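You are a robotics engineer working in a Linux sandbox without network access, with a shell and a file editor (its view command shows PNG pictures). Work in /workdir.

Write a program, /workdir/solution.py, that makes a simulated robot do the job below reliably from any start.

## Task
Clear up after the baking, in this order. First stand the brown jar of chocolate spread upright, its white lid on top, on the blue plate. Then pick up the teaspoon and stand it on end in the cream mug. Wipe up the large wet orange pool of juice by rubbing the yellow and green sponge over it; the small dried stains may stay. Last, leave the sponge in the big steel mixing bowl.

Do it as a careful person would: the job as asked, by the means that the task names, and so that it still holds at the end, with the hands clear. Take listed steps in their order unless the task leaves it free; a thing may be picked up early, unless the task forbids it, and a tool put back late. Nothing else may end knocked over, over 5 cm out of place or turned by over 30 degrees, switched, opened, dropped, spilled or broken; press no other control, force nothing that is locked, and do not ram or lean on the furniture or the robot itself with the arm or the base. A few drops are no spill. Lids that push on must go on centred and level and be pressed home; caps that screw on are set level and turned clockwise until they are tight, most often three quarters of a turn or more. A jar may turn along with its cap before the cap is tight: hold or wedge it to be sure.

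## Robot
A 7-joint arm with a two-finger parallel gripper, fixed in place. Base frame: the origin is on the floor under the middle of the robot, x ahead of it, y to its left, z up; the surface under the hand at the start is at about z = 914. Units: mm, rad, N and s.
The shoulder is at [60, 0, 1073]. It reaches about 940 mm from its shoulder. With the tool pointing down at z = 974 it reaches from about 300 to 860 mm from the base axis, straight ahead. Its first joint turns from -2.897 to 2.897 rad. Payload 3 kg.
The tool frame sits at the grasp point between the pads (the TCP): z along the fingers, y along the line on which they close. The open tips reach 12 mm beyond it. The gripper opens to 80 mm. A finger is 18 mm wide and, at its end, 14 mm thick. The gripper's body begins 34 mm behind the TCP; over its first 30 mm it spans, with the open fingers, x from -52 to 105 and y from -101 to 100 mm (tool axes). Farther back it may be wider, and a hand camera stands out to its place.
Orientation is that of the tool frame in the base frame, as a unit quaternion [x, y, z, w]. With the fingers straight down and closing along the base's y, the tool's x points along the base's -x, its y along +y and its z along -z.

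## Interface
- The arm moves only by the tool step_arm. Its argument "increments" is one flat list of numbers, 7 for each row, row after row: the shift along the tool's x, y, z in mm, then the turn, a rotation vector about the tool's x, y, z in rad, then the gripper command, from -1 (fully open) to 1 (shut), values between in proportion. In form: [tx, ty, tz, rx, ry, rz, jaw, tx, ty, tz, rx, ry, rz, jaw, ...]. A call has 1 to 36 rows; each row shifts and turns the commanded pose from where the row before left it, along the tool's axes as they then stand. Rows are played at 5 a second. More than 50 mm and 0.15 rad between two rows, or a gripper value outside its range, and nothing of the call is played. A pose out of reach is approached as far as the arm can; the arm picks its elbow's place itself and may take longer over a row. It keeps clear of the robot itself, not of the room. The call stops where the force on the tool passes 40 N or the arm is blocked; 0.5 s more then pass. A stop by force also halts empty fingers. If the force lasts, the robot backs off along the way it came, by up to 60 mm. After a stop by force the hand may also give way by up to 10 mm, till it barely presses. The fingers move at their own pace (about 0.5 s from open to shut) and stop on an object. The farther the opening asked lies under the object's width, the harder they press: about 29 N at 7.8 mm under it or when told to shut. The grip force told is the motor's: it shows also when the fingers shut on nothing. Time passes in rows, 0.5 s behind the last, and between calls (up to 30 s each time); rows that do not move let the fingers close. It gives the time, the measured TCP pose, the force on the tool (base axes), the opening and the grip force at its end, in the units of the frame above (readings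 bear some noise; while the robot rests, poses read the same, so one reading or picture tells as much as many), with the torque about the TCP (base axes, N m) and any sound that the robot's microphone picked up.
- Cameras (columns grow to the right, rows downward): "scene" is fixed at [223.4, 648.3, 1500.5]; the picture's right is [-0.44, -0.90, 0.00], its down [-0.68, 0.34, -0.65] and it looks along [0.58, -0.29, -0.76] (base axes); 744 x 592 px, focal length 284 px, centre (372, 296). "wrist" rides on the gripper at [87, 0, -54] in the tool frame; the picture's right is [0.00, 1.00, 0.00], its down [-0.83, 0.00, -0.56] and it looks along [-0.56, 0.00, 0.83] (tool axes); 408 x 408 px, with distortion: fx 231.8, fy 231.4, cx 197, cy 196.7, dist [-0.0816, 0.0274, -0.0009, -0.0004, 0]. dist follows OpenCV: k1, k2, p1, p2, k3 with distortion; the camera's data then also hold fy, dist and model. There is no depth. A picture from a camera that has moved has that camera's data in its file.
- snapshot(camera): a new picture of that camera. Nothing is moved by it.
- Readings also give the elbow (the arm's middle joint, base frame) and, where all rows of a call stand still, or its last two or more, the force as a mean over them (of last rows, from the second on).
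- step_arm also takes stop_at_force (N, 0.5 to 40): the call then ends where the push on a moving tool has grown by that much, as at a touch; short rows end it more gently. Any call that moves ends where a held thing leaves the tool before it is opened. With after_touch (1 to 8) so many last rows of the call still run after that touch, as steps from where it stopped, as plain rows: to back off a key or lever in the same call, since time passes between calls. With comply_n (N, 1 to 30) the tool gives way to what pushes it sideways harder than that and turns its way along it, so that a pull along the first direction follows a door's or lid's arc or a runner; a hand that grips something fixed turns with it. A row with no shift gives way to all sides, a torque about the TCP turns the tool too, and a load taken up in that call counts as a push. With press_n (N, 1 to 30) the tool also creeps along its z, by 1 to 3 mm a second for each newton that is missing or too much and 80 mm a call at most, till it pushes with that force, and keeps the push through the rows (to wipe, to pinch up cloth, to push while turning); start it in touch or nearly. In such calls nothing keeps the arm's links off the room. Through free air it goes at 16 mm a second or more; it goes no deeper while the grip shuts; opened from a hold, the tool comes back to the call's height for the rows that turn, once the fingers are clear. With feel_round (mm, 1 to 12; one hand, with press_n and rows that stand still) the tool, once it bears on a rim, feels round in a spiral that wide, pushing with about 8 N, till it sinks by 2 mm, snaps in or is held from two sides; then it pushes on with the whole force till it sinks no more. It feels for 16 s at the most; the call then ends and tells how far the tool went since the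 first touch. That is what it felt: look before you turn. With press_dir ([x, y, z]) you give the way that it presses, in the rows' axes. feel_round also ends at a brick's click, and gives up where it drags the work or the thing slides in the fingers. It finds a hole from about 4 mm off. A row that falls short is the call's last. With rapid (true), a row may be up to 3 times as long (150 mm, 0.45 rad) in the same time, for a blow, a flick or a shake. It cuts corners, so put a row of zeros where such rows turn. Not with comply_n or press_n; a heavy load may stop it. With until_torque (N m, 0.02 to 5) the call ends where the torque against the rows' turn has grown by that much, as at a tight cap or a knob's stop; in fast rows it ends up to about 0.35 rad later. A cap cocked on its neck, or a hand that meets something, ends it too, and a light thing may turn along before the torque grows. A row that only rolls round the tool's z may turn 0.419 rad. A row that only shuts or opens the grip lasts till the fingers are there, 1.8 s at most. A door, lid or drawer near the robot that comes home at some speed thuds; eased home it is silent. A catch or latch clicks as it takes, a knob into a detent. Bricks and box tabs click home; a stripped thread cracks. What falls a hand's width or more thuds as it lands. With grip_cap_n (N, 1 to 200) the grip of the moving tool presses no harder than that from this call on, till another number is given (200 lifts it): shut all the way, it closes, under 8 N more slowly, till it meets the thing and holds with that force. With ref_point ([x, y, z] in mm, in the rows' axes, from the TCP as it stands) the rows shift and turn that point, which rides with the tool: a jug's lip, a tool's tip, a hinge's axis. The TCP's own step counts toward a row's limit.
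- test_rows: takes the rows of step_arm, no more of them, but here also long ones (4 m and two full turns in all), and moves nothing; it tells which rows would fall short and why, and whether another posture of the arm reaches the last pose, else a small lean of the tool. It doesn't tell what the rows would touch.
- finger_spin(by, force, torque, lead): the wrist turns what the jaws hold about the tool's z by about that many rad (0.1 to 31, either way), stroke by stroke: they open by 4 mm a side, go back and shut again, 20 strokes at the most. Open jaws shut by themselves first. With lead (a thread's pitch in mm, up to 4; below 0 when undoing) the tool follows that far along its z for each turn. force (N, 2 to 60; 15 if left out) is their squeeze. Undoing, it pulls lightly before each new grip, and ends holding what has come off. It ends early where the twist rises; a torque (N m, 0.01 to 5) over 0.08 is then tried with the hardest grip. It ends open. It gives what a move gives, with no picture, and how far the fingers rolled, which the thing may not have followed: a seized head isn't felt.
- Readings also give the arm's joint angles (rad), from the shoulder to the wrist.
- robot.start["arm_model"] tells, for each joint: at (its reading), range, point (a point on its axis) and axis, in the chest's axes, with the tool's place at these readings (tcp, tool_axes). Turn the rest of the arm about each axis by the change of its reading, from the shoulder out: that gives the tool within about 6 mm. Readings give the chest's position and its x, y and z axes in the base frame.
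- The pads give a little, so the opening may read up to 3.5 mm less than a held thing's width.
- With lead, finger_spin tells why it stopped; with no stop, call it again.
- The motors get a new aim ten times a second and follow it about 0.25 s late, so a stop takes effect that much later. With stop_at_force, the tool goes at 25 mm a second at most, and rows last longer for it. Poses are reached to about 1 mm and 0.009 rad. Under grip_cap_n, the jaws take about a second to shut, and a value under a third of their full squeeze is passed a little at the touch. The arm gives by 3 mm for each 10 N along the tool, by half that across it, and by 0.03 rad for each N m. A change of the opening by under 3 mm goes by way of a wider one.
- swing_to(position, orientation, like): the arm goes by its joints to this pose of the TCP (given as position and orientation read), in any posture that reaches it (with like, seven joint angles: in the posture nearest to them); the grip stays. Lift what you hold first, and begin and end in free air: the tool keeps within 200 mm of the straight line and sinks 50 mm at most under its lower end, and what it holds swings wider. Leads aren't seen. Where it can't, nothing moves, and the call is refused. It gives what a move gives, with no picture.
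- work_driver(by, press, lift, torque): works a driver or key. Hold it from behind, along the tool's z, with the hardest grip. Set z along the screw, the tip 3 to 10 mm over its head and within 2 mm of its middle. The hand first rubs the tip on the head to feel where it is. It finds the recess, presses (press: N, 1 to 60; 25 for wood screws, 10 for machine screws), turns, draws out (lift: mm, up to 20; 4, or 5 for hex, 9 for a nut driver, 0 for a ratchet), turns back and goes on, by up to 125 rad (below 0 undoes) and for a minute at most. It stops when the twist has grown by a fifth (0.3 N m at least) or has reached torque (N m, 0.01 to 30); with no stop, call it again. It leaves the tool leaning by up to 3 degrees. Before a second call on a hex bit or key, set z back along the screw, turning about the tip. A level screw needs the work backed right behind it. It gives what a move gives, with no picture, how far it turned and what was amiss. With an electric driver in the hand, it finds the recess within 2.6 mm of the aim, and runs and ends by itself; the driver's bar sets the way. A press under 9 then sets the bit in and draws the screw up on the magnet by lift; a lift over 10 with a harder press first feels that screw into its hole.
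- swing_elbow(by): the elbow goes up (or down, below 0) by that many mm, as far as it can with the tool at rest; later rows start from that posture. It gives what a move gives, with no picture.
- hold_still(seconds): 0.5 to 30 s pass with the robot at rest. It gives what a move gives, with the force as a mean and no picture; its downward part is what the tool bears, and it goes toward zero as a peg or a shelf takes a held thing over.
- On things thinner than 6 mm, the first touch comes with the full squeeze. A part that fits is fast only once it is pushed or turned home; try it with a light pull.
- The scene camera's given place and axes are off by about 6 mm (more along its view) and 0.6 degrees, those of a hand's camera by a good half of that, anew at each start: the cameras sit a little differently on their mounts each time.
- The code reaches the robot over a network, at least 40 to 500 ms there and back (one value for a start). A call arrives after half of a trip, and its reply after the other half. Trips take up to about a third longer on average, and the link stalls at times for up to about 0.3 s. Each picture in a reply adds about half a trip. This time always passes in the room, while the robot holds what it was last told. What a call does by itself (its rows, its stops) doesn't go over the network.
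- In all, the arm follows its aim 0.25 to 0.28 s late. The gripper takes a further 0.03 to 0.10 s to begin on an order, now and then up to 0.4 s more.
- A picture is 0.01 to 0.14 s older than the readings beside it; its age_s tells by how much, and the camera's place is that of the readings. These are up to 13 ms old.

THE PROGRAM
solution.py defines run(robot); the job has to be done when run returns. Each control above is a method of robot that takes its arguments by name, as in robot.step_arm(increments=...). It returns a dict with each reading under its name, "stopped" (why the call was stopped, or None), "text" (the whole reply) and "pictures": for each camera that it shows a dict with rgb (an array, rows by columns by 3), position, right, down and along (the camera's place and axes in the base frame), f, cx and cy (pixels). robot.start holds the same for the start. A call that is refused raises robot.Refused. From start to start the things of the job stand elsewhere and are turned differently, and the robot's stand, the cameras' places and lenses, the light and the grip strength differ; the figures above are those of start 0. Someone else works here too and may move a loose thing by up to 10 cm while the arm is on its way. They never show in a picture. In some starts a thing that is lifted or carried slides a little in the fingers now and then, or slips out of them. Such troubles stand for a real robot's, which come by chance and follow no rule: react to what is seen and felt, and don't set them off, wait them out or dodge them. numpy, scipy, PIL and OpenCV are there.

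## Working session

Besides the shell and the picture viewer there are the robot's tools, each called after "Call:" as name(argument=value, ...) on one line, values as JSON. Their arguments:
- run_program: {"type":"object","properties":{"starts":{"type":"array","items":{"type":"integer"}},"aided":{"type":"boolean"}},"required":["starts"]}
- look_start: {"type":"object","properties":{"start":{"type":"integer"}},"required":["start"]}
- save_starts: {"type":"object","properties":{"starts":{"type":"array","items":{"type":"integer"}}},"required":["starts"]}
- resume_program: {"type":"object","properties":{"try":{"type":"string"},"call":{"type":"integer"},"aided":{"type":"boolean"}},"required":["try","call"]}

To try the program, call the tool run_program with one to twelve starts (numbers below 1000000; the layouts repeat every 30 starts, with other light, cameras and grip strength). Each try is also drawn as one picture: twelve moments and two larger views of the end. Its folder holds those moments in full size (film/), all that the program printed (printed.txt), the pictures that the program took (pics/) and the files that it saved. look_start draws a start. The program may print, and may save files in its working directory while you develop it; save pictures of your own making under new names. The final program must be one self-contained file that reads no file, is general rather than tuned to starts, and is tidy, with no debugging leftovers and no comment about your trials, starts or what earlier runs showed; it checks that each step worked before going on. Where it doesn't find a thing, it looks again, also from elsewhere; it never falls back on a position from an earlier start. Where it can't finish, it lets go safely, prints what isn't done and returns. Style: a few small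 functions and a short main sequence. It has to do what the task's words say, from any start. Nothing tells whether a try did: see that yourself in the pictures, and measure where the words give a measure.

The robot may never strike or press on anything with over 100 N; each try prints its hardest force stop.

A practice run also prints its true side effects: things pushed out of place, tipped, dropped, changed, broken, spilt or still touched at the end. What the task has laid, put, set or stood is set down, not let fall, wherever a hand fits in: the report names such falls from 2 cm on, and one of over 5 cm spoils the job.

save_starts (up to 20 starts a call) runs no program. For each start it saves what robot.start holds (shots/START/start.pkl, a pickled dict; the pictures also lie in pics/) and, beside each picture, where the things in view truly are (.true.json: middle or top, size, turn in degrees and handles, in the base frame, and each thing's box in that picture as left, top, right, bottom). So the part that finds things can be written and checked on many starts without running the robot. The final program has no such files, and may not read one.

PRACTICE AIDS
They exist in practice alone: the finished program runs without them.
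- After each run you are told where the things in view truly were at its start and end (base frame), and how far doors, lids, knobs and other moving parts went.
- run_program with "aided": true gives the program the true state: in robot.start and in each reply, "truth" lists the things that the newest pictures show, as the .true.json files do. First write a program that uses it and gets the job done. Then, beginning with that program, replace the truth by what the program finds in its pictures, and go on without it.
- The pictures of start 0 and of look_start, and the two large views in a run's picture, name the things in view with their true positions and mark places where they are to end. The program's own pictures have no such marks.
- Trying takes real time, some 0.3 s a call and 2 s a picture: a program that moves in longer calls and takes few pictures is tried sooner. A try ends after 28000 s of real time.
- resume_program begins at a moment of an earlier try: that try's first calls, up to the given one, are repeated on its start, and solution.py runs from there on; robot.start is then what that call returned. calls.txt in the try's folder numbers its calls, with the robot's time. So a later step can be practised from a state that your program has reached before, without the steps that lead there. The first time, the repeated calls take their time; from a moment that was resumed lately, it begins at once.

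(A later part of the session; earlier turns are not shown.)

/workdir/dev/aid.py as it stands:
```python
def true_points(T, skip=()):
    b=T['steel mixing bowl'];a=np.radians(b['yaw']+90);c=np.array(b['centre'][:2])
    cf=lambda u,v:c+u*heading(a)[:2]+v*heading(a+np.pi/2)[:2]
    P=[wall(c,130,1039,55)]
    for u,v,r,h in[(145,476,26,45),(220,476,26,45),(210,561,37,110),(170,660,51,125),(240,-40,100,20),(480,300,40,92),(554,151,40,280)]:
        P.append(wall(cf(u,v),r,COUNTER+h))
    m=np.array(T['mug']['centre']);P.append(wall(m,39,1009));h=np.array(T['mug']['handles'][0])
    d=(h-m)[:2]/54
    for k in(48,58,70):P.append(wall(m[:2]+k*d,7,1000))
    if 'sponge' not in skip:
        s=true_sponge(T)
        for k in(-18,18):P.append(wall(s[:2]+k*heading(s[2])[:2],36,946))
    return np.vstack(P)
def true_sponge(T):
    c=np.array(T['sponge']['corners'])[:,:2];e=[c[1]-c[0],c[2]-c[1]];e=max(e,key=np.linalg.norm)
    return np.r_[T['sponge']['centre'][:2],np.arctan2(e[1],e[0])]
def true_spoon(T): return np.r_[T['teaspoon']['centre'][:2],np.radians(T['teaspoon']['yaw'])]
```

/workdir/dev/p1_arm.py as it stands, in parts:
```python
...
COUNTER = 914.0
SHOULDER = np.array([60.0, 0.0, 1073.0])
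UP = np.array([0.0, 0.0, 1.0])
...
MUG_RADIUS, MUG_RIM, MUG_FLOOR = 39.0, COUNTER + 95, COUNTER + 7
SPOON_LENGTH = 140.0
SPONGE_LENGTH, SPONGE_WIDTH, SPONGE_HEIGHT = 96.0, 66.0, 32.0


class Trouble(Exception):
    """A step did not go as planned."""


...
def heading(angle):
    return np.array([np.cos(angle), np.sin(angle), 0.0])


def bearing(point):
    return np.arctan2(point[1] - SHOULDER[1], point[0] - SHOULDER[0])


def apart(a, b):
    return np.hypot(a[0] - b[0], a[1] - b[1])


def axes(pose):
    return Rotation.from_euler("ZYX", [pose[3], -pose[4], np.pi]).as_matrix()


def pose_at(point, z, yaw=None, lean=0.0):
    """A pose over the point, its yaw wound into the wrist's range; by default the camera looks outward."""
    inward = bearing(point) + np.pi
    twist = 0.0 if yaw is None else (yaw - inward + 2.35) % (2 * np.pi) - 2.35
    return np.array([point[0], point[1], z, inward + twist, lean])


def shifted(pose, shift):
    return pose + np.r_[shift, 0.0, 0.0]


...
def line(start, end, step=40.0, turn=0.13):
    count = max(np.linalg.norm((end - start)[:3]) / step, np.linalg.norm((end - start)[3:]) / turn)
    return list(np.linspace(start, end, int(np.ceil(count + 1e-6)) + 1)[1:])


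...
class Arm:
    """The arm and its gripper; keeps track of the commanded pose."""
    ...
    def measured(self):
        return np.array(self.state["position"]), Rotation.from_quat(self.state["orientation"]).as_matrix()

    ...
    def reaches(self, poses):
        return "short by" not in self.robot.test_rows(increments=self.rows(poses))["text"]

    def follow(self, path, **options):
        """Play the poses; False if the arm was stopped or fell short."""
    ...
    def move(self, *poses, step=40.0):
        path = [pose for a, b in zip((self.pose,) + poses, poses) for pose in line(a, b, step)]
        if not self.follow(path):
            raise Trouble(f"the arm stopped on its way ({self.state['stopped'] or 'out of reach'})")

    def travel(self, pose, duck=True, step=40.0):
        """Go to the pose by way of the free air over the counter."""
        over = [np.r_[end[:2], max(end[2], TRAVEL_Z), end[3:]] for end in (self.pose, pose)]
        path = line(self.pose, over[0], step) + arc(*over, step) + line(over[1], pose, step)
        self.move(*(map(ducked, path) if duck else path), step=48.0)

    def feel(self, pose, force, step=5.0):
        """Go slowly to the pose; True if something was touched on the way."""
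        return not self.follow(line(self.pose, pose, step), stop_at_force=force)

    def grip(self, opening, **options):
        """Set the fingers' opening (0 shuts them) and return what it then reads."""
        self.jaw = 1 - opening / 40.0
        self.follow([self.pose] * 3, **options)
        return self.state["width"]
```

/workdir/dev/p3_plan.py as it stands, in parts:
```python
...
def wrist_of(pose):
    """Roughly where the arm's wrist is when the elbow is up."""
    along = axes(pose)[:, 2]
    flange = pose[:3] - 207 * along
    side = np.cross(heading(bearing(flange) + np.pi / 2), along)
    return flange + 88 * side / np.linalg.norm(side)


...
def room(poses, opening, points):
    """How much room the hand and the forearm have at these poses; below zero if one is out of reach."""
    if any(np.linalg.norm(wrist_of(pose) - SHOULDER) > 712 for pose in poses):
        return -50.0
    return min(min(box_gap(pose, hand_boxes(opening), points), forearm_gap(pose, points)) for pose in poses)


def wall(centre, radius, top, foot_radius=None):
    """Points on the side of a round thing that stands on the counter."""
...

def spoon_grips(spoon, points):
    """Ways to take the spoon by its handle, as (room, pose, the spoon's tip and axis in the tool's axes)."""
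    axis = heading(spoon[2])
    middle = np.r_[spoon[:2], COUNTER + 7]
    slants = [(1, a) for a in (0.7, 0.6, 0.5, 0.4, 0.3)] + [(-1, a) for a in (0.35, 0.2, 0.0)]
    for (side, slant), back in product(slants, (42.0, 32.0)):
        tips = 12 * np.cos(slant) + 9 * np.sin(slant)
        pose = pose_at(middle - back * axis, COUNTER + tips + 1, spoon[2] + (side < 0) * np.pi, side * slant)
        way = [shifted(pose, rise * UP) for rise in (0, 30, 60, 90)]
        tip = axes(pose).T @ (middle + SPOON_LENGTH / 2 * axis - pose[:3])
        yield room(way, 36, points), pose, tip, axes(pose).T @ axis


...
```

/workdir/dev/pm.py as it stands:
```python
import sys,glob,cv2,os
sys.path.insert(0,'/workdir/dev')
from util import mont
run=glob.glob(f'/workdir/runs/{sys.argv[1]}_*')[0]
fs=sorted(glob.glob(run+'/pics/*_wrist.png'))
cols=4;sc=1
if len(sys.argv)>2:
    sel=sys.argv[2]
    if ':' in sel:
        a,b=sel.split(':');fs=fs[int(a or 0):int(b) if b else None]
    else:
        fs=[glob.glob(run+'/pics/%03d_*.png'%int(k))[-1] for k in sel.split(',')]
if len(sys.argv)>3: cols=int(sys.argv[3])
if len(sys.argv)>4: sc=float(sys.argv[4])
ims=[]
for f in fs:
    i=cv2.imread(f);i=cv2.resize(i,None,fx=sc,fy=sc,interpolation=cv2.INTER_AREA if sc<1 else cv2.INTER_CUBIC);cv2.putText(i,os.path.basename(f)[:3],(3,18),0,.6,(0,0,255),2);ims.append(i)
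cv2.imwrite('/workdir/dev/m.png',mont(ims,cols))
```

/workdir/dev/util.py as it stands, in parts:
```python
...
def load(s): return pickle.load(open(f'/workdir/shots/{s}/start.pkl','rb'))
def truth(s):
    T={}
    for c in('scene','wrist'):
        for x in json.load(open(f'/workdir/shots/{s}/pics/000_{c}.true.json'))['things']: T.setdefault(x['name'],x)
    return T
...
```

View /workdir/dev/m.png

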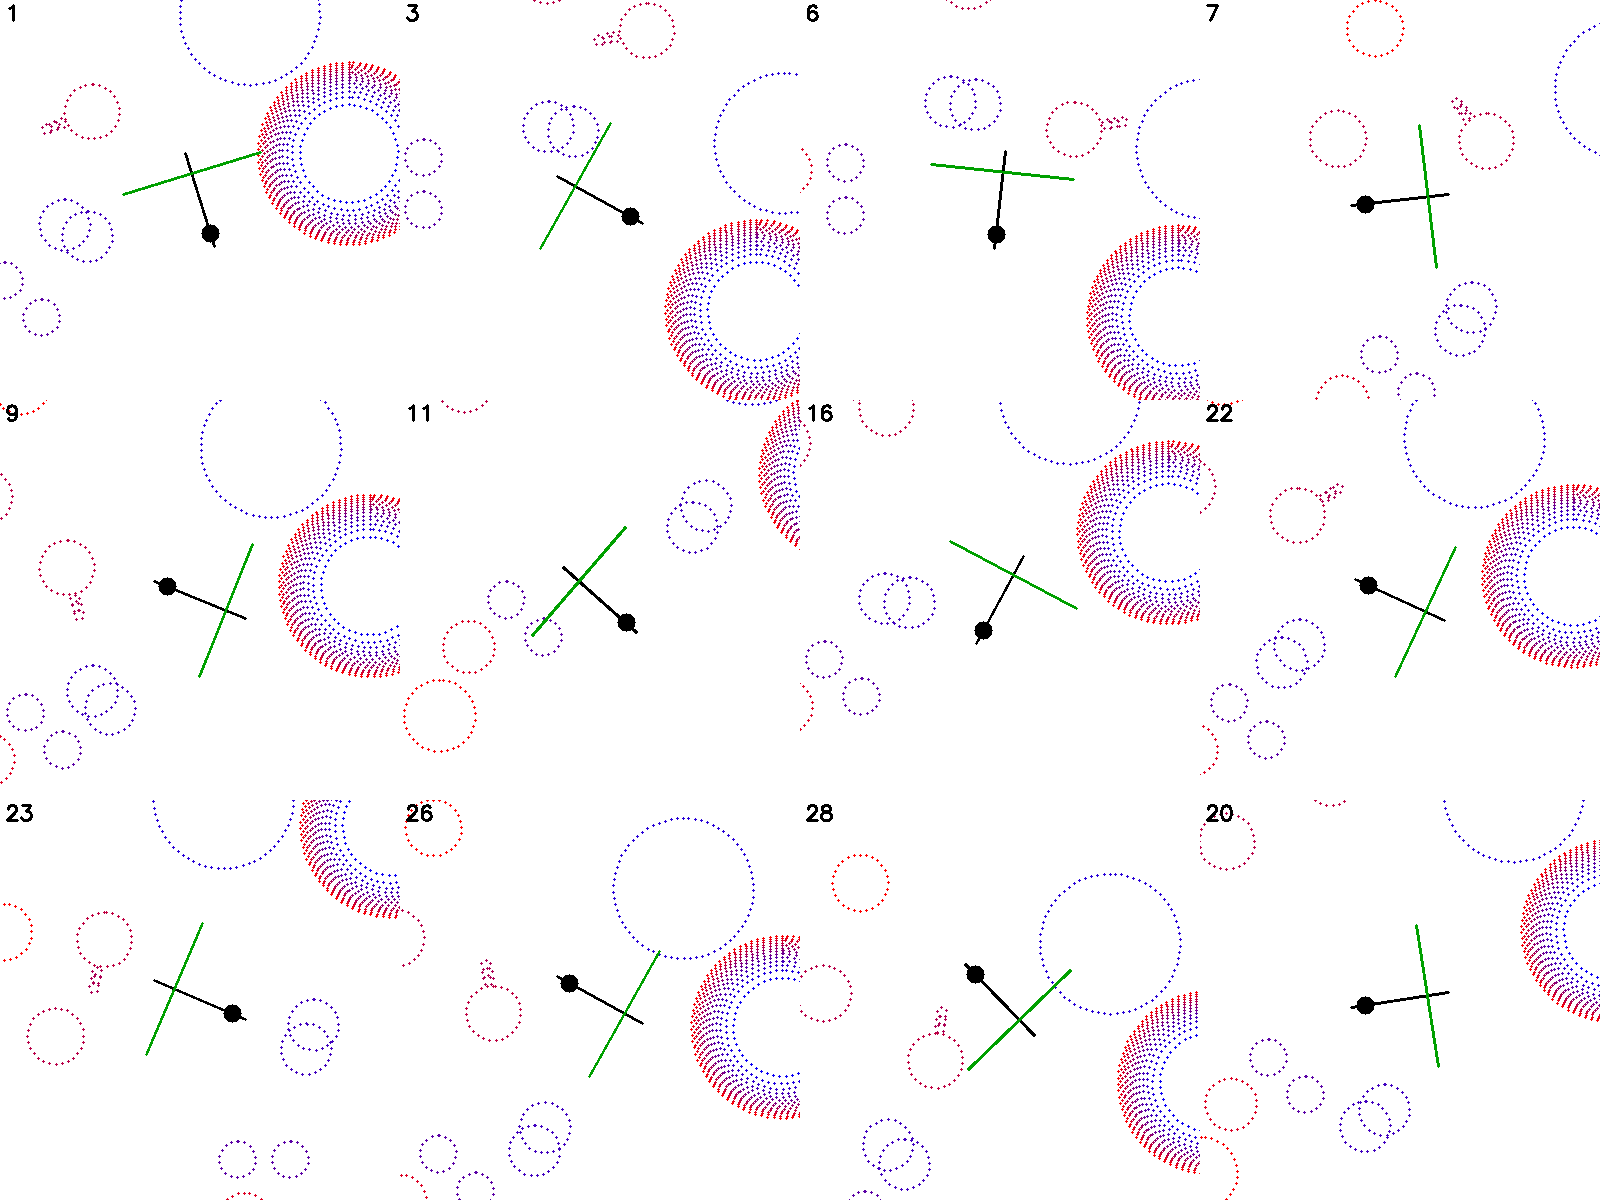

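```bash
cd /workdir/dev; python3 - <<'E'
s=open('p3_plan.py').read()
s=s[:s.index('def spoon_grips')]+'''def way_down(pose, opening, points):
    """The roomiest way down to the pose, as (room, poses from the top)."""
    low = [shifted(pose, 25 * UP), pose]
    gap, ways = room(low, opening, points), []
    for drift in [np.zeros(3)] + [50 * heading(a) for a in np.arange(6) * np.pi / 3]:
        high = [shifted(pose, 110 * UP + drift), shifted(pose, 80 * UP + drift), shifted(pose, 50 * UP + drift / 2)]
        ways.append((min(gap, room(high, opening, points)), high + low))
        if ways[-1][0] >= min(gap, ENOUGH_ROOM):
            break
    return max(ways, key=lambda way: way[0])


def spoon_grip(spoon, back, lean, flip=0.0, skew=0.0):
    """The pose that grips the spoon this far behind its middle, and the spoon's tip and axis in the tool's axes."""
    point = np.r_[spoon[:2], COUNTER + 7] - back * heading(spoon[2])
    tips = 12 * np.cos(lean) + 9 * abs(np.sin(lean))
    pose = pose_at(point, COUNTER + tips + 1, spoon[2] + skew + flip, lean)
    axis = axes(pose).T @ heading(spoon[2] + skew)
    return pose, axes(pose).T @ (point - pose[:3]) + (SPOON_LENGTH / 2 + back) * axis, axis


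def spoon_stands(mug, tip, axis, points):
    """Ways to stand the held spoon in the mug, as (merit, poses from over the mug into it), the best first."""
    stands = []
    for turn, slope, rise in product((0, 0.3, -0.3, 0.6, -0.6), (0.0, 0.15, 0.3), (0, 10)):
        outward = bearing(mug) + turn
        pose = pose_at(mug, 0, outward + np.pi, slope - np.arctan2(axis[0], axis[2]))
        foot = np.r_[mug[:2], MUG_FLOOR + rise] - 40 * slope * heading(outward)
        pose[:3] = foot - axes(pose) @ tip
        over = shifted(pose, np.r_[mug[:2], MUG_RIM + 25] - foot)
        gap = room([pose, (pose + over) / 2, over], 30, points)
        stands.append((min(gap, ENOUGH_ROOM) - 0.5 * rise - 8 * slope - 3 * abs(turn), [over, pose]))
    return sorted(stands, key=lambda stand: -stand[0])


def grips_to_stand(spoon, mug, points):
    """Slanted grips on the handle from which the spoon can be stood in the mug, the best first."""
    plans = []
    for lean, back in product((0.7, 0.55, 0.4), (44.0, 34.0)):
        pose, tip, axis = spoon_grip(spoon, back, lean)
        gap, way = way_down(pose, SPOON_OPENING, points)
        merit = spoon_stands(mug, tip, axis, points)[0][0] if gap >= ENOUGH_ROOM else 0.0
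        if merit > ENOUGH_ROOM / 2:
            plans.append((merit + 0.3 * min(gap, 30) - 5 * abs(lean - 0.55), way, tip, axis))
    return [plan[1:] for plan in sorted(plans, key=lambda plan: -plan[0])]


def grips_to_shift(spoon, points):
    """Any grips that get the spoon out of a tight place, the best first."""
    plans = []
    for back, lean, flip, skew in product((10, 28, 45, -10), (0, 0.3, -0.3), (0, np.pi), (0, 0.35, -0.35)):
        pose, tip, axis = spoon_grip(spoon, back, lean, flip, skew)
        gap, way = way_down(pose, SPOON_OPENING, points)
        strain = 10 * abs(lean) + 15 * abs(skew) + 0.06 * abs(back - 20) + wrist_strain(pose)
        if gap > 0:
            plans.append((min(gap, ENOUGH_ROOM + 5) - strain, way, tip, axis))
    return [plan[1:] for plan in sorted(plans, key=lambda plan: -plan[0])]


def wrist_strain(pose):
    return 2.0 * max(0.0, abs(pose[3] - bearing(pose) - np.pi - 0.8) - 2.0) ** 2


def free_place(things, pool, tip, axis, points):
    """The way to lay the held spoon down between the given things, with room for a slanted grip."""
    lean = np.arctan2(axis[2] * np.sign(axis[0]), abs(axis[0]))
    flip = 0.0 if axis[0] > 0 else np.pi
    shares = np.random.default_rng(0).dirichlet(np.full(len(things), 0.7), 60)
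    places = []
    for centre, turn in product(shares @ np.array([thing[:2] for thing in things]), np.arange(-2.4, 1.7, 0.8)):
        spoon = np.r_[centre, bearing(centre) + np.pi - turn]
        along = centre + np.linspace(-70, 70, 5)[:, None] * heading(spoon[2])[:2]
        gap = np.linalg.norm(np.vstack([points[:, :2], pool])[:, None] - along, axis=2).min() - 20
        if gap > 10:
            pose = pose_at(centre, 0, spoon[2] + flip, lean)
            pose[:3] = np.r_[along[-1], COUNTER + 7] - axes(pose) @ tip
            poses = [shifted(p, rise * UP) for p in (pose, spoon_grip(spoon, 44, 0.55)[0]) for rise in (0, 80)]
            places.append((min(gap, room(poses, SPOON_OPENING, points), 40) - wrist_strain(pose), pose))
    if not places:
        raise Trouble("there is no free place on the counter")
    return max(places, key=lambda place: place[0])[1]


def sponge_grips(sponge, points):
    """Ways down to a grip across the sponge, the best first."""
    plans = []
    for flip, lean, along in product((0, np.pi), (0, 0.25, -0.25, 0.5), (0, 15, -15)):
        pose = pose_at(np.r_[sponge[:2], 0] + along * heading(sponge[2]), COUNTER + 22, sponge[2] + flip, lean)
        gap, way = way_down(pose, 80, points)
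        if gap > 0:
            plans.append((min(gap, ENOUGH_ROOM) - 20 * abs(lean) - 0.25 * abs(along) - wrist_strain(pose), way))
    return [plan[1:] for plan in sorted(plans, key=lambda plan: -plan[0])]

'''
open('p3_plan.py','w').write(s)
s=open('p1_arm.py').read()
s=s.replace("SPOON_LENGTH = 140.0\n","SPOON_LENGTH, SPOON_OPENING = 140.0, 36.0\n").replace("\n\nclass Trouble","ENOUGH_ROOM = 12.0\n\n\nclass Trouble")
open('p1_arm.py','w').write(s)
E
cat > aided_main.py <<'E'
import pickle,time
LOG=[]
def run(robot):
    try: job(robot)
    finally: pickle.dump(LOG,open('log.pkl','wb'))
def job(robot):
    arm=Arm(robot);T={}
    def upd(r):
        for x in r['truth']:
            if x['name']=='side plate' and 'side plate' in T and apart(x['centre'],T['side plate']['centre'])>150: continue
            T[x['name']]=x
    upd(robot.start)
    def look(tag,cam='wrist'):
        r=robot.snapshot(camera=cam);upd(r);LOG.append((tag,r['pictures'][cam],dict(T),{k:v for k,v in arm.state.items() if k not in('truth','pictures')}))
    def say(t):
        s=arm.state;p,R=arm.measured()
        print(t,'t',s['time'],'pose',arm.pose.round(2),'err',(p-arm.pose[:3]).round(1),'F',s['ft_force'],'w',s['width'],s['stopped'] and s['stopped'][:70],s.get('sound',''))
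    jar=lambda:np.array(T['choc spread jar']['centre'])
    for z,tw in((1200,0),(1150,1.5),(1110,-1.5)):
        arm.travel(pose_at(jar(),z,bearing(jar())+np.pi+tw)) if z==1200 else arm.move(pose_at(jar(),z,bearing(jar())+np.pi+tw));look('cal')
    arm.move(pose_at(jar(),1065));look('jarlow');say('jarlow')
    arm.move(pose_at(jar(),1050));arm.feel(pose_at(jar(),1018),8);arm.grip(0);say('jar')
    plate=lambda:np.array(T['side plate']['centre'])
    arm.travel(pose_at(plate(),1100),duck=False,step=30);look('plate');say('plate')
    arm.move(pose_at(plate(),1040));look('plate');arm.feel(pose_at(plate(),1010),4);say('down');arm.grip(80)
    arm.move(pose_at(plate(),1150));look('jaronplate')
    mid=np.mean([T[k]['centre'][:2] for k in('teaspoon','mug','sponge')],axis=0);b=bearing(mid)
    for r,z,db,lean in((380,1230,-.3,0),(380,1230,.3,0),(520,1190,.25,-.15),(450,1260,0,-.1),(520,1190,-.25,-.15)):
        arm.travel(pose_at(SHOULDER+r*heading(b+db),z,None,lean));look('survey')
    look('scene','scene')
    for attempt in range(5):
        mug=np.array(T['mug']['centre']);P=true_points(T);sp=true_spoon(T)
        plans=[p for p in grips_to_stand(sp,mug,P)];direct=bool(plans)
        if not plans: plans=grips_to_shift(sp,P)
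        way,tip,axis=plans[0];print('direct',direct,len(plans),way[-1].round(2),tip.round(),'reach',arm.reaches(way))
        arm.grip(SPOON_OPENING);arm.travel(way[0]);look('spoonhigh')
        if apart(true_spoon(T),sp)>5: print('moved');continue
        arm.move(*way[1:4]);look('spoonlow')
        if apart(true_spoon(T),sp)>5: print('moved');arm.move(*way[2::-1]);continue
        t=arm.feel(shifted(way[-1],-5*UP),3,3);say(f'touch {t} plan z {way[-1][2]:.1f}')
        arm.move(shifted(arm.pose,1*UP));arm.grip(0);say('spoon')
        arm.move(*way[3::-1],step=25);look('spoonheld');say('lifted');print(T['teaspoon'])
        if direct: break
        b=T['steel mixing bowl'];a=np.radians(b['yaw']+180);pc=np.array(b['centre'])+290*heading(a)
        place=free_place([sp,mug,true_sponge(T),pc],wall(pc,60,920)[:,:2],tip,axis,P)
        arm.travel(shifted(place,30*UP));t=arm.feel(shifted(place,-4*UP),3,4);say(f'laid {t} {place.round(1)}');arm.grip(SPOON_OPENING);arm.move(shifted(place,110*UP));look('spoonhigh')
    for k in range(3):
        mug=np.array(T['mug']['centre']);P=true_points(T)
        m,(over,pose)=spoon_stands(mug,tip,axis,P)[0];print('stand',m,pose.round(2),arm.reaches([over,pose]))
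        if k==0:
            ready=shifted(over,-130*heading(bearing(mug))+30*UP);arm.travel(ready);look('mugready')
        arm.move(over);look('mugover');say('over');print(T['teaspoon'],arm.state['joint angles'],arm.state['elbow'],wrist_of(arm.pose).round())
        if apart(T['mug']['centre'],mug)<5: break
    arm.move((over+pose)/2);t=arm.feel(shifted(pose,-5*UP),2.5,4);say(f'in {t} plan {pose[2]:.1f}');look('mugin');print(T['teaspoon'])
    arm.grip(30);back=shifted(arm.pose,-70*axes(arm.pose)[:,2]);arm.move(back,step=15);look('mugafter');print(T['teaspoon'])
    arm.move(ready);look('mugafter')
    for attempt in range(3):
        s=true_sponge(T);P=true_points(T,['sponge']);way,=sponge_grips(s,P)[0]
        arm.grip(80);arm.travel(way[0]);look('spongehigh')
        if apart(true_sponge(T),s)>5: print('moved');continue
        arm.move(*way[1:4]);look('spongelow')
        if apart(true_sponge(T),s)>5: print('moved');arm.move(*way[2::-1]);continue
        break
    arm.feel(way[-1],5);arm.grip(0);say('sponge');arm.move(*way[3::-1],step=25);look('spongeheld');say('lifted');print(T['sponge'])
    b=T['steel mixing bowl'];a=np.radians(b['yaw']+180);pc=np.array(b['centre'])+290*heading(a)
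    p=pose_at(pc,1060,a);arm.travel(p);look('pool');look('poolscene','scene')
    p[2]=950;arm.move(p);t=arm.feel(shifted(p,-25*UP),4,3);say(f'wipe touch {t}')
    base=arm.pose.copy();path=[]
    for k,u in enumerate((-35,0,35)):
        for v in ((-45,45) if k%2==0 else (45,-45)): path.append(shifted(base,v*heading(a)+u*heading(a-np.pi/2)))
    path=[q for x,y in zip([base]+path,path) for q in line(x,y,15)]
    print(arm.follow(path,press_n=6));say('wiped');print(arm.state['text'])
    arm.move(pose_at(pc,1060,a));look('pool');look('poolscene','scene');print(T['sponge'])
    c=np.array(b['centre']);arm.travel(pose_at(c,1160));look('bowl');arm.move(pose_at(c,1010));look('bowl')
    t=arm.feel(pose_at(c,930),4,4);say(f'bowl {t}');look('bowl');print(T['sponge']);arm.grip(80);arm.move(pose_at(c,1200));look('end');look('endscene','scene')
E
cat p1_arm.py p3_plan.py aid.py > tmp_plan.py; cat tmp_plan.py aided_main.py > ../solution.py; python3 - <<'E'
from util import *
from tmp_plan import *
import time
for s in range(30):
    T=truth(s);P=true_points(T);t=time.time();mug=np.array(T['mug']['centre']);sp=true_spoon(T)
    pl=grips_to_stand(sp,mug,P);o='direct'
    if not pl:
        pl=grips_to_shift(sp,P);way,tip,axis=pl[0]
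        b=T['steel mixing bowl'];a=np.radians(b['yaw']+180);pc=np.array(b['centre'])+290*heading(a)
        pp=free_place([sp,mug,true_sponge(T),pc],wall(pc,60,920)[:,:2],tip,axis,P)
        d=axes(pp)@axis;sp2=np.r_[(pp[:3]+axes(pp)@(tip-70*axis))[:2],np.arctan2(d[1],d[0])]
        o=f'shift by {apart(sp,sp2):.0f} then {len(grips_to_stand(sp2,mug,P))}'
    way,tip,axis=pl[0]
    w,=sponge_grips(true_sponge(T),true_points(T,['sponge']))[0]
    print(s,o,'lean %.2f room %.0f'%(way[-1][4],room(way,36,P)),'| sponge lean %.2f room %.0f'%(w[-1][4],room(w,80,true_points(T,['sponge']))),f'{time.time()-t:.1f}s')
E
```

```text
0 direct lean 0.55 room 22 | sponge lean 0.00 room 27 0.3s
1 shift by 105 then 4 lean 0.30 room 13 | sponge lean 0.00 room 12 0.8s
2 direct lean 0.40 room 14 | sponge lean 0.00 room 94 0.2s
3 shift by 77 then 6 lean 0.00 room 20 | sponge lean 0.00 room 24 1.0s
4 direct lean 0.55 room 13 | sponge lean 0.00 room 43 0.3s
5 direct lean 0.55 room 53 | sponge lean 0.00 room 24 0.4s
6 shift by 49 then 6 lean 0.00 room 31 | sponge lean 0.00 room 31 1.1s
7 shift by 215 then 3 lean 0.00 room 26 | sponge lean 0.00 room 53 0.8s
8 direct lean 0.40 room 31 | sponge lean 0.00 room 23 0.4s
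9 shift by 68 then 4 lean 0.00 room 18 | sponge lean 0.00 room 2 0.9s
10 shift by 54 then 4 lean 0.00 room 24 | sponge lean 0.00 room 55 0.9s
11 shift by 219 then 6 lean 0.00 room 19 | sponge lean 0.00 room 13 1.0s
12 shift by 159 then 6 lean 0.00 room 24 | sponge lean 0.00 room 47 1.1s
13 direct lean 0.40 room 14 | sponge lean 0.00 room 35 0.2s
14 shift by 41 then 6 lean 0.00 room 27 | sponge lean 0.00 room 32 1.0s
15 direct lean 0.40 room 14 | sponge lean 0.00 room 48 0.2s
16 shift by 50 then 2 lean 0.00 room 22 | sponge lean 0.00 room 20 0.7s
17 direct lean 0.40 room 13 | sponge lean 0.00 room 12 0.2s
18 shift by 42 then 2 lean 0.00 room 40 | sponge lean 0.00 room 18 0.7s
19 direct lean 0.40 room 16 | sponge lean 0.00 room 11 0.2s
20 shift by 94 then 5 lean 0.00 room 40 | sponge lean 0.00 room 12 1.0s
21 direct lean 0.70 room 39 | sponge lean 0.00 room 32 0.4s
22 shift by 103 then 4 lean 0.00 room 17 | sponge lean 0.00 room 46 0.9s
23 shift by 27 then 6 lean 0.00 room 39 | sponge lean 0.00 room 80 0.8s
24 shift by 42 then 6 lean 0.00 room 51 | sponge lean 0.00 room 44 1.1s
25 shift by 128 then 5 lean 0.00 room 15 | sponge lean 0.00 room 40 1.0s
26 shift by 67 then 4 lean 0.00 room 27 | sponge lean 0.00 room 37 0.9s
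27 direct lean 0.40 room 20 | sponge lean 0.00 room 70 0.2s
28 shift by 153 then 6 lean 0.00 room 16 | sponge lean 0.25 room 5 1.0s
29 direct lean 0.55 room 14 | sponge lean 0.00 room 34 0.2s
```

Call:
run_program(starts=[5], aided=true)

```text
start 5: the program crashed; ended at 121 s after 71 calls; force stops 0; side effects: top sponge is still touched; top sponge was laid on the spill, not wiped over it; picture: runs/004_start5/film.png
truly, at the start (base frame, mm): choc spread jar middle [417.0, 177.0, 973.0], turned -45.0 degrees; side plate middle [677.0, -113.0, 924.0], turned 164.0 degrees; teaspoon middle [286.0, 429.0, 921.0], turned -61.0 degrees; mug middle [567.0, 568.0, 961.0], turned 50.0 degrees; sponge middle [455.0, 421.0, 930.0]; steel mixing bowl middle [417.0, 177.0, 976.0], turned -45.0 degrees; lid middle [417.0, 177.0, 1021.0], turned -45.0 degrees
truly, at the end (base frame, mm): choc spread jar middle [678.0, -114.0, 975.0], turned -82.0 degrees; side plate middle [677.0, -113.0, 924.0], turned 163.0 degrees; teaspoon middle [572.0, 578.0, 989.0], turned -112.0 degrees; mug middle [567.0, 568.0, 961.0], turned 50.0 degrees; sponge middle [201.0, 368.0, 984.0]; steel mixing bowl middle [417.0, 177.0, 976.0], turned -45.0 degrees; coffee pod middle [184.0, 615.0, 936.0], turned -45.0 degrees; coffee pod middle [237.0, 668.0, 936.0], turned -5.0 degrees; food can middle [170.0, 721.0, 968.0], turned -45.0 degrees; side plate middle [615.0, 318.0, 924.0], turned -45.0 degrees
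truly, parts that move: utensil drawer slides from 0 (shut) to 380 (open) mm: 0 at the start, 0 to 0 on the way, 0 at the end
 [ 5.5900e+02  5.5990e+02  1.0342e+03  3.9800e+00 -1.0200e+00] err [0. 0. 0.] F [0.2, -0.8, 0.1] w 7.7 stopped in row 16: the force on the tool changed by as much as was ask 
{'name': 'teaspoon', 'centre': [566.0, 566.0, 991.0], 'size': [140.0, 29.0, 14.0], 'yaw': -19.0, 'tilt': 90, 'foot_top_z': [921.0, 1061.0], 'handles': [[565.0, 566.0, 1010.0]]}
{'name': 'teaspoon', 'centre': [572.0, 578.0, 989.0], 'size': [140.0, 29.0, 14.0], 'yaw': -112.0, 'tilt': 79, 'foot_top_z': [918.0, 1060.0], 'handles': [[573.0, 582.0, 1008.0]]}
sponge t 99.5 pose [455.   421.   936.     7.48   0.  ] err [0.1 0.7 1.6] F [0.0, 0.0, 2.9] w 24.2 None 
lifted t 101.9 pose [ 455.    421.   1046.      7.48    0.  ] err [ 0.8 -0.3  0.4] F [-0.3, -0.5, -0.3] w 23.6 None 
{'name': 'sponge', 'centre': [456.0, 421.0, 1036.0], 'corners': [[500.0, 445.0, 1024.0], [441.0, 470.0, 1024.0], [412.0, 396.0, 1024.0], [471.0, 373.0, 1024.0]], 'top_z': 1054.0}
wipe touch True t 117.0 pose [212.2  383.3  938.5    2.35   0.  ] err [0. 0. 0.] F [-0.7, 1.1, 1.6] w 24.1 stopped in row 6: the force on the tool changed by as much as was aske 
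True
wiped t 119.4 pose [1.931e+02 3.533e+02 9.353e+02 2.360e+00 1.000e-02] err [0. 0. 0.] F [1.8, -1.6, 6.0] w 24.2 None 
time: 119.4
position: [193.1, 353.3, 935.3]
orientation: [0.383, 0.924, 0.002, -0.003]
ft_force: [1.8, -1.6, 6.0]
wrist_torque: [-0.04, -0.03, -0.02]
width: 24.2
grasp_force: 18.1
joint angles: [-1.642, 0.291, 2.827, 2.775, -0.138, 0.646, 2.093]
elbow: [82.8, -16.5, 1396.9]
out of reach, approached as far as the arm can: row 8 (row 8: joint 3, 7 at its end (1 is at the shoulder); short by 12.0 mm and 0.0 rad)
joints allow a turn about the tool's z of: [0.0, -6.283]
chest position: [-0.0, -0.1, 1072.9]
chest axes: [[1.0, 0.0, 0.0], [0.0, 1.0, 0.0001], [0.0, -0.0001, 1.0]]
Traceback (most recent call last):
  File "solution.py", line 314, in run
    try: job(robot)
         ~~~^^^^^^^
  File "solution.py", line 383, in job
    arm.move(pose_at(pc,1060,a));look('pool');look('poolscene','scene');print(T['sponge'])
    ~~~~~~~~^^^^^^^^^^^^^^^^^^^^
  File "solution.py", line 127, in move
    raise Trouble(f"the arm stopped on its way ({self.state['stopped'] or 'out of reach'})")
<run_path>.Trouble: the arm stopped on its way (out of reach)
```

```bash
cd /workdir; sed -e 's/{.name.: //' runs/004_start5/printed.txt | head -22 | cut -c1-260; python3 dev/pm.py 004 7: 5 0.8; ls runs/004_start5
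```

```text
jarlow t 14.8 pose [ 417.   177.  1065.     3.6    0. ] err [-0.1  1.6 -1.8] F [-0.4, 0.4, 0.2] w 79.9 None 
jar t 19.8 pose [ 417.   177.  1018.     3.6    0. ] err [-0.1  0.5 -1.1] F [-0.1, -1.0, 0.1] w 72.7 None 
plate t 25.3 pose [ 677.   -113.   1100.      2.96    0.  ] err [-1.4  0.9 -0.9] F [-0.5, -0.4, -4.5] w 72.7 None 
down t 29.0 pose [ 678.   -114.1  1019.2     2.96   -0.  ] err [0. 0. 0.] F [-0.5, -0.1, -5.1] w 72.7 stopped in row 6: the force on the tool changed by as much as was aske 
direct True 6 [2.6467e+02 4.6748e+02 9.2993e+02 5.2200e+00 5.5000e-01] [93. -0. 67.] reach True
touch True plan z 929.9 t 58.6 pose [2.650e+02 4.656e+02 9.293e+02 5.220e+00 5.500e-01] err [0. 0. 0.] F [0.2, -0.5, 0.3] w 36.3 stopped in row 11: the force on the tool changed by as much as was ask 
spoon t 61.1 pose [2.650e+02 4.656e+02 9.303e+02 5.220e+00 5.500e-01] err [-1.   1.2 -0.3] F [-0.7, 0.1, -0.1] w 7.7 None 
lifted t 63.2 pose [2.64670e+02 4.67480e+02 1.03993e+03 5.22000e+00 5.50000e-01] err [-1.3  1.8 -1.1] F [-0.6, 0.0, 0.3] w 7.7 None 
'teaspoon', 'centre': [285.0, 432.0, 1030.0], 'size': [140.0, 29.0, 14.0], 'yaw': -60.0, 'tilt': 0, 'foot_top_z': [1023.0, 1037.0], 'handles': [[276.0, 449.0, 1030.0]]}
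stand 12.0 [ 5.6105e+02  5.6133e+02  1.0350e+03  3.9800e+00 -1.0200e+00] True
over t 70.9 pose [ 5.6410e+02  5.6250e+02  1.1477e+03  3.9900e+00 -1.0200e+00] err [0. 0. 0.] F [0.5, 0.0, -0.4] w 7.7 None 
'teaspoon', 'centre': [571.0, 568.0, 1104.0], 'size': [140.0, 29.0, 14.0], 'yaw': -28.0, 'tilt': 90, 'foot_top_z': [1034.0, 1174.0], 'handles': [[571.0, 569.0, 1124.0]]} [0.78, 0.318, 0.037, 1.897, -0.183, -0.094, 0.155] [183.8, 127.6, 1348.2] [ 416.  396. 118
in True plan 1035.0 t 76.7 pose [ 5.5900e+02  5.5990e+02  1.0342e+03  3.9800e+00 -1.0200e+00] err [0. 0. 0.] F [0.2, -0.8, 0.1] w 7.7 stopped in row 16: the force on the tool changed by as much as was ask 
'teaspoon', 'centre': [566.0, 566.0, 991.0], 'size': [140.0, 29.0, 14.0], 'yaw': -19.0, 'tilt': 90, 'foot_top_z': [921.0, 1061.0], 'handles': [[565.0, 566.0, 1010.0]]}
'teaspoon', 'centre': [572.0, 578.0, 989.0], 'size': [140.0, 29.0, 14.0], 'yaw': -112.0, 'tilt': 79, 'foot_top_z': [918.0, 1060.0], 'handles': [[573.0, 582.0, 1008.0]]}
sponge t 99.5 pose [455.   421.   936.     7.48   0.  ] err [0.1 0.7 1.6] F [0.0, 0.0, 2.9] w 24.2 None 
lifted t 101.9 pose [ 455.    421.   1046.      7.48    0.  ] err [ 0.8 -0.3  0.4] F [-0.3, -0.5, -0.3] w 23.6 None 
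'sponge', 'centre': [456.0, 421.0, 1036.0], 'corners': [[500.0, 445.0, 1024.0], [441.0, 470.0, 1024.0], [412.0, 396.0, 1024.0], [471.0, 373.0, 1024.0]], 'top_z': 1054.0}
wipe touch True t 117.0 pose [212.2  383.3  938.5    2.35   0.  ] err [0. 0. 0.] F [-0.7, 1.1, 1.6] w 24.1 stopped in row 6: the force on the tool changed by as much as was aske 
True
wiped t 119.4 pose [1.931e+02 3.533e+02 9.353e+02 2.360e+00 1.000e-02] err [0. 0. 0.] F [1.8, -1.6, 6.0] w 24.2 None 
time: 119.4
calls.txt
film
film.png
log.pkl
pics
printed.txt
solution.py
```

View /workdir/dev/m.png

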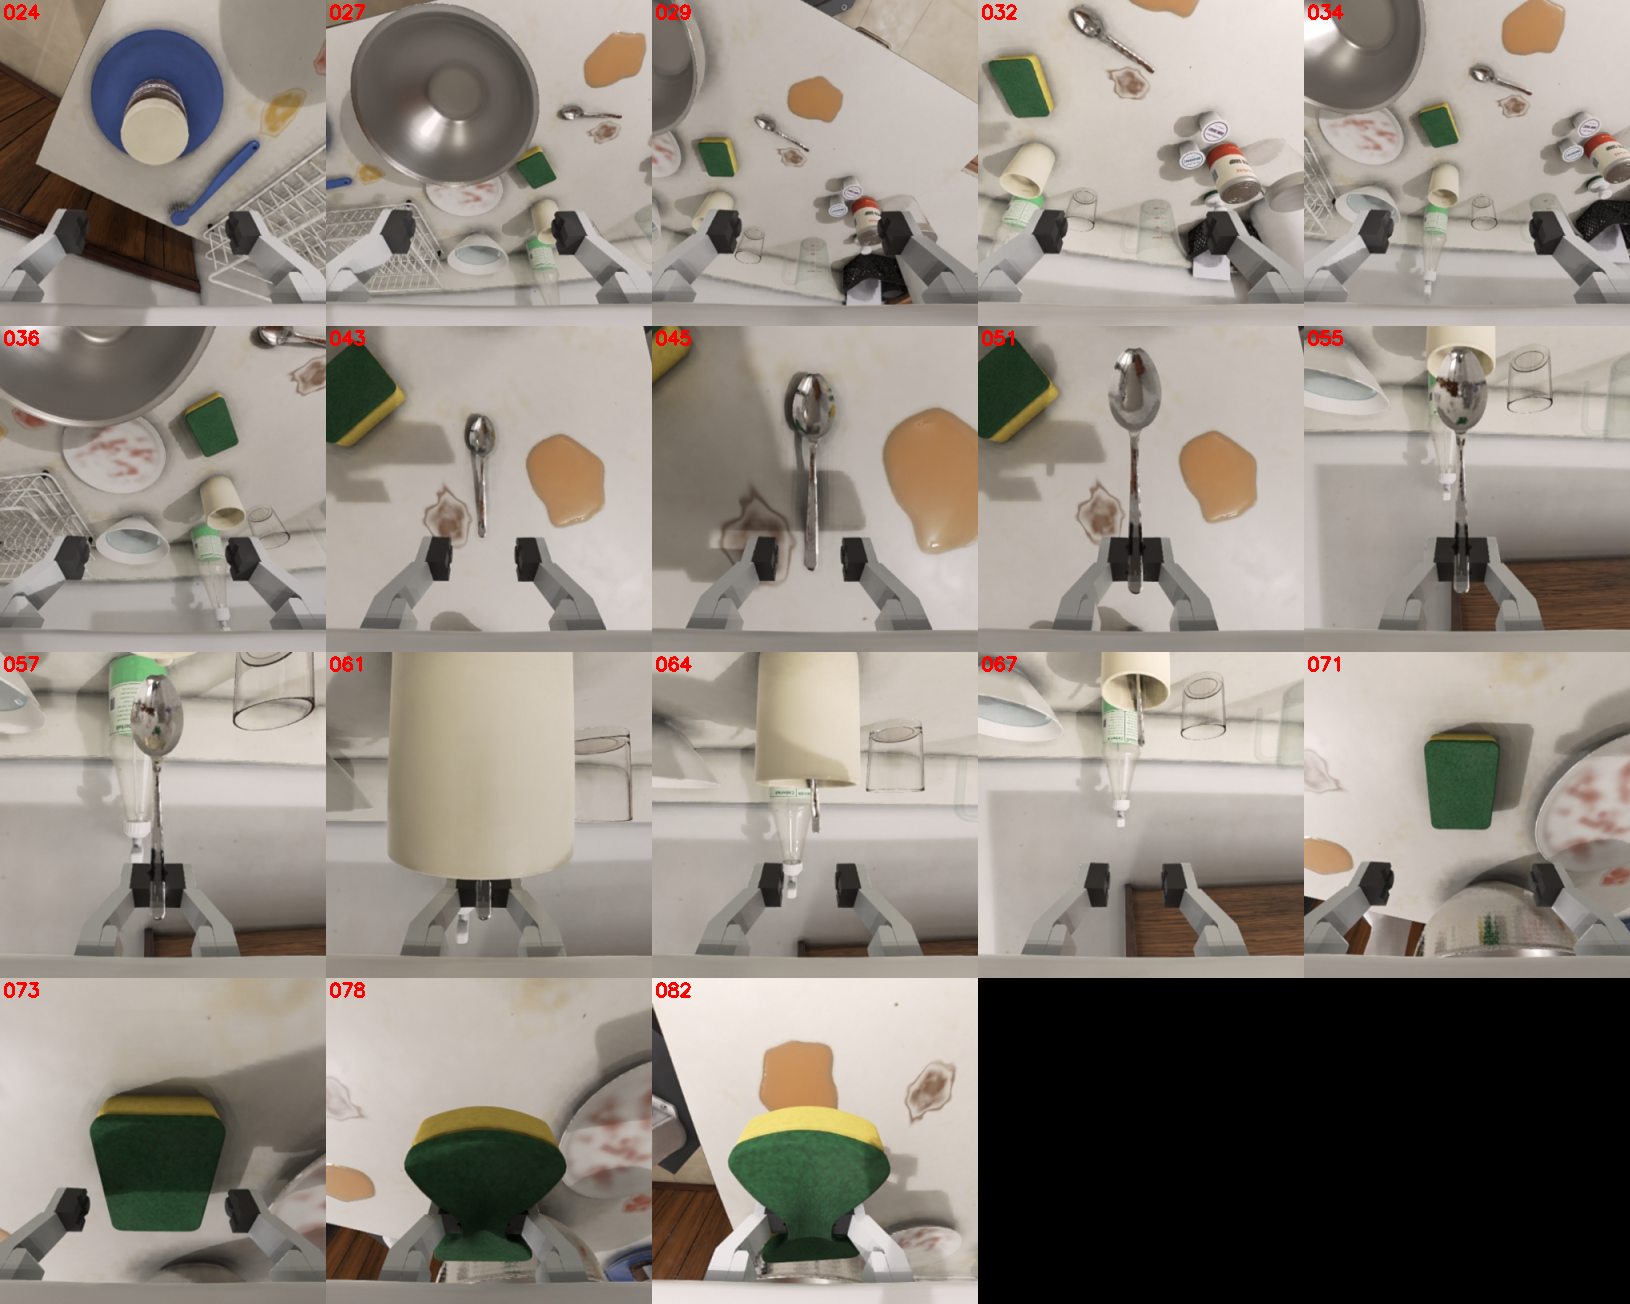

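```bash
cd /workdir; python3 - <<'E'
import pickle,numpy as np
L=pickle.load(open('runs/004_start5/log.pkl','rb'))
for tag,p,T,s in L: print(tag,s['position'],s['joint angles'],s['elbow'])
E
```

```text
cal [416.8, 175.9, 1200.2] [0.524, -0.51, -0.052, 2.244, -0.026, 1.408, 0.026] [-9.4, -47.4, 1390.2]
cal [416.8, 177.5, 1150.1] [0.822, -0.529, -0.3, 2.363, -0.157, 1.295, -1.36] [17.9, -80.7, 1386.0]
cal [417.5, 177.5, 1109.0] [0.244, -0.497, 0.192, 2.461, 0.101, 1.168, 1.415] [-23.3, -1.7, 1388.3]
jarlow [416.9, 178.6, 1063.2] [0.527, -0.449, -0.061, 2.55, -0.024, 1.038, 0.023] [11.3, -35.8, 1390.6]
plate [675.6, -112.1, 1099.1] [0.138, 0.229, -0.353, 1.714, 0.086, 1.21, -0.052] [207.8, -5.0, 1363.5]
plate [677.8, -112.8, 1041.1] [0.188, 0.284, -0.407, 1.798, 0.127, 1.082, -0.08] [225.0, -3.2, 1353.0]
jaronplate [674.0, -110.6, 1151.4] [0.18, 0.216, -0.401, 1.599, 0.082, 1.347, -0.056] [208.4, -5.9, 1363.1]
survey [377.1, 213.9, 1228.0] [0.592, -0.55, 0.0, 2.206, 0.002, 1.487, -0.009] [-21.1, -51.4, 1384.3]
survey [195.8, 353.8, 1232.9] [0.88, -0.581, 0.239, 2.197, 0.126, 1.511, -0.12] [-25.0, -68.0, 1379.6]
survey [277.3, 473.5, 1185.9] [0.822, -0.232, 0.288, 2.059, 0.084, 1.155, -0.073] [46.6, 20.2, 1401.3]
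survey [336.3, 353.6, 1259.6] [0.703, -0.41, 0.161, 2.03, 0.07, 1.414, -0.047] [13.7, -22.3, 1396.2]
survey [473.7, 316.6, 1192.2] [0.572, -0.222, 0.072, 2.044, 0.019, 1.171, -0.01] [68.0, 10.9, 1399.0]
scene [473.7, 316.6, 1192.2] [0.572, -0.222, 0.072, 2.044, 0.019, 1.171, -0.01] [68.0, 10.9, 1399.0]
spoonhigh [264.7, 465.7, 1037.7] [0.908, 0.166, 0.414, 1.944, -0.431, 1.492, -0.611] [112.6, 117.5, 1372.1]
spoonlow [267.0, 468.3, 956.5] [0.969, 0.265, 0.337, 2.023, -0.473, 1.316, -0.543] [126.6, 145.2, 1356.6]
spoonheld [263.4, 469.3, 1038.8] [0.958, 0.166, 0.365, 1.936, -0.421, 1.489, -0.616] [109.7, 123.1, 1371.1]
mugready [471.9, 465.8, 1179.2] [0.681, -0.093, 0.248, 2.337, 0.478, -0.14, -0.408] [86.6, 49.8, 1395.8]
mugover [564.1, 562.5, 1147.7] [0.78, 0.318, 0.037, 1.897, -0.183, -0.094, 0.155] [183.8, 127.6, 1348.2]
mugin [559.0, 559.9, 1034.2] [0.922, 0.49, -0.117, 1.967, -0.129, -0.339, 0.159] [201.0, 171.9, 1315.2]
mugafter [518.7, 516.5, 1068.0] [0.974, 0.284, -0.159, 2.196, -0.103, -0.36, 0.126] [169.6, 131.5, 1353.8]
mugafter [473.6, 463.3, 1178.1] [0.935, -0.098, -0.093, 2.367, -0.003, -0.147, -0.007] [96.3, 39.6, 1394.4]
spongehigh [455.1, 420.2, 1047.0] [-0.401, 0.377, 1.326, 1.977, -0.41, 1.105, -3.238] [210.8, 20.4, 1360.2]
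spongelow [456.2, 422.4, 961.9] [-0.251, 0.499, 1.148, 2.049, -0.562, 0.956, -3.142] [252.6, 29.7, 1336.2]
spongeheld [455.8, 420.7, 1046.4] [-0.4, 0.38, 1.325, 1.977, -0.414, 1.103, -3.234] [217.0, 23.9, 1358.7]
pool [212.5, 383.8, 1060.5] [-1.618, 0.412, 2.829, 2.506, -0.14, 1.042, 2.063] [85.6, -55.4, 1393.4]
poolscene [212.5, 383.8, 1060.5] [-1.618, 0.412, 2.829, 2.506, -0.14, 1.042, 2.063] [85.6, -55.4, 1393.4]
```

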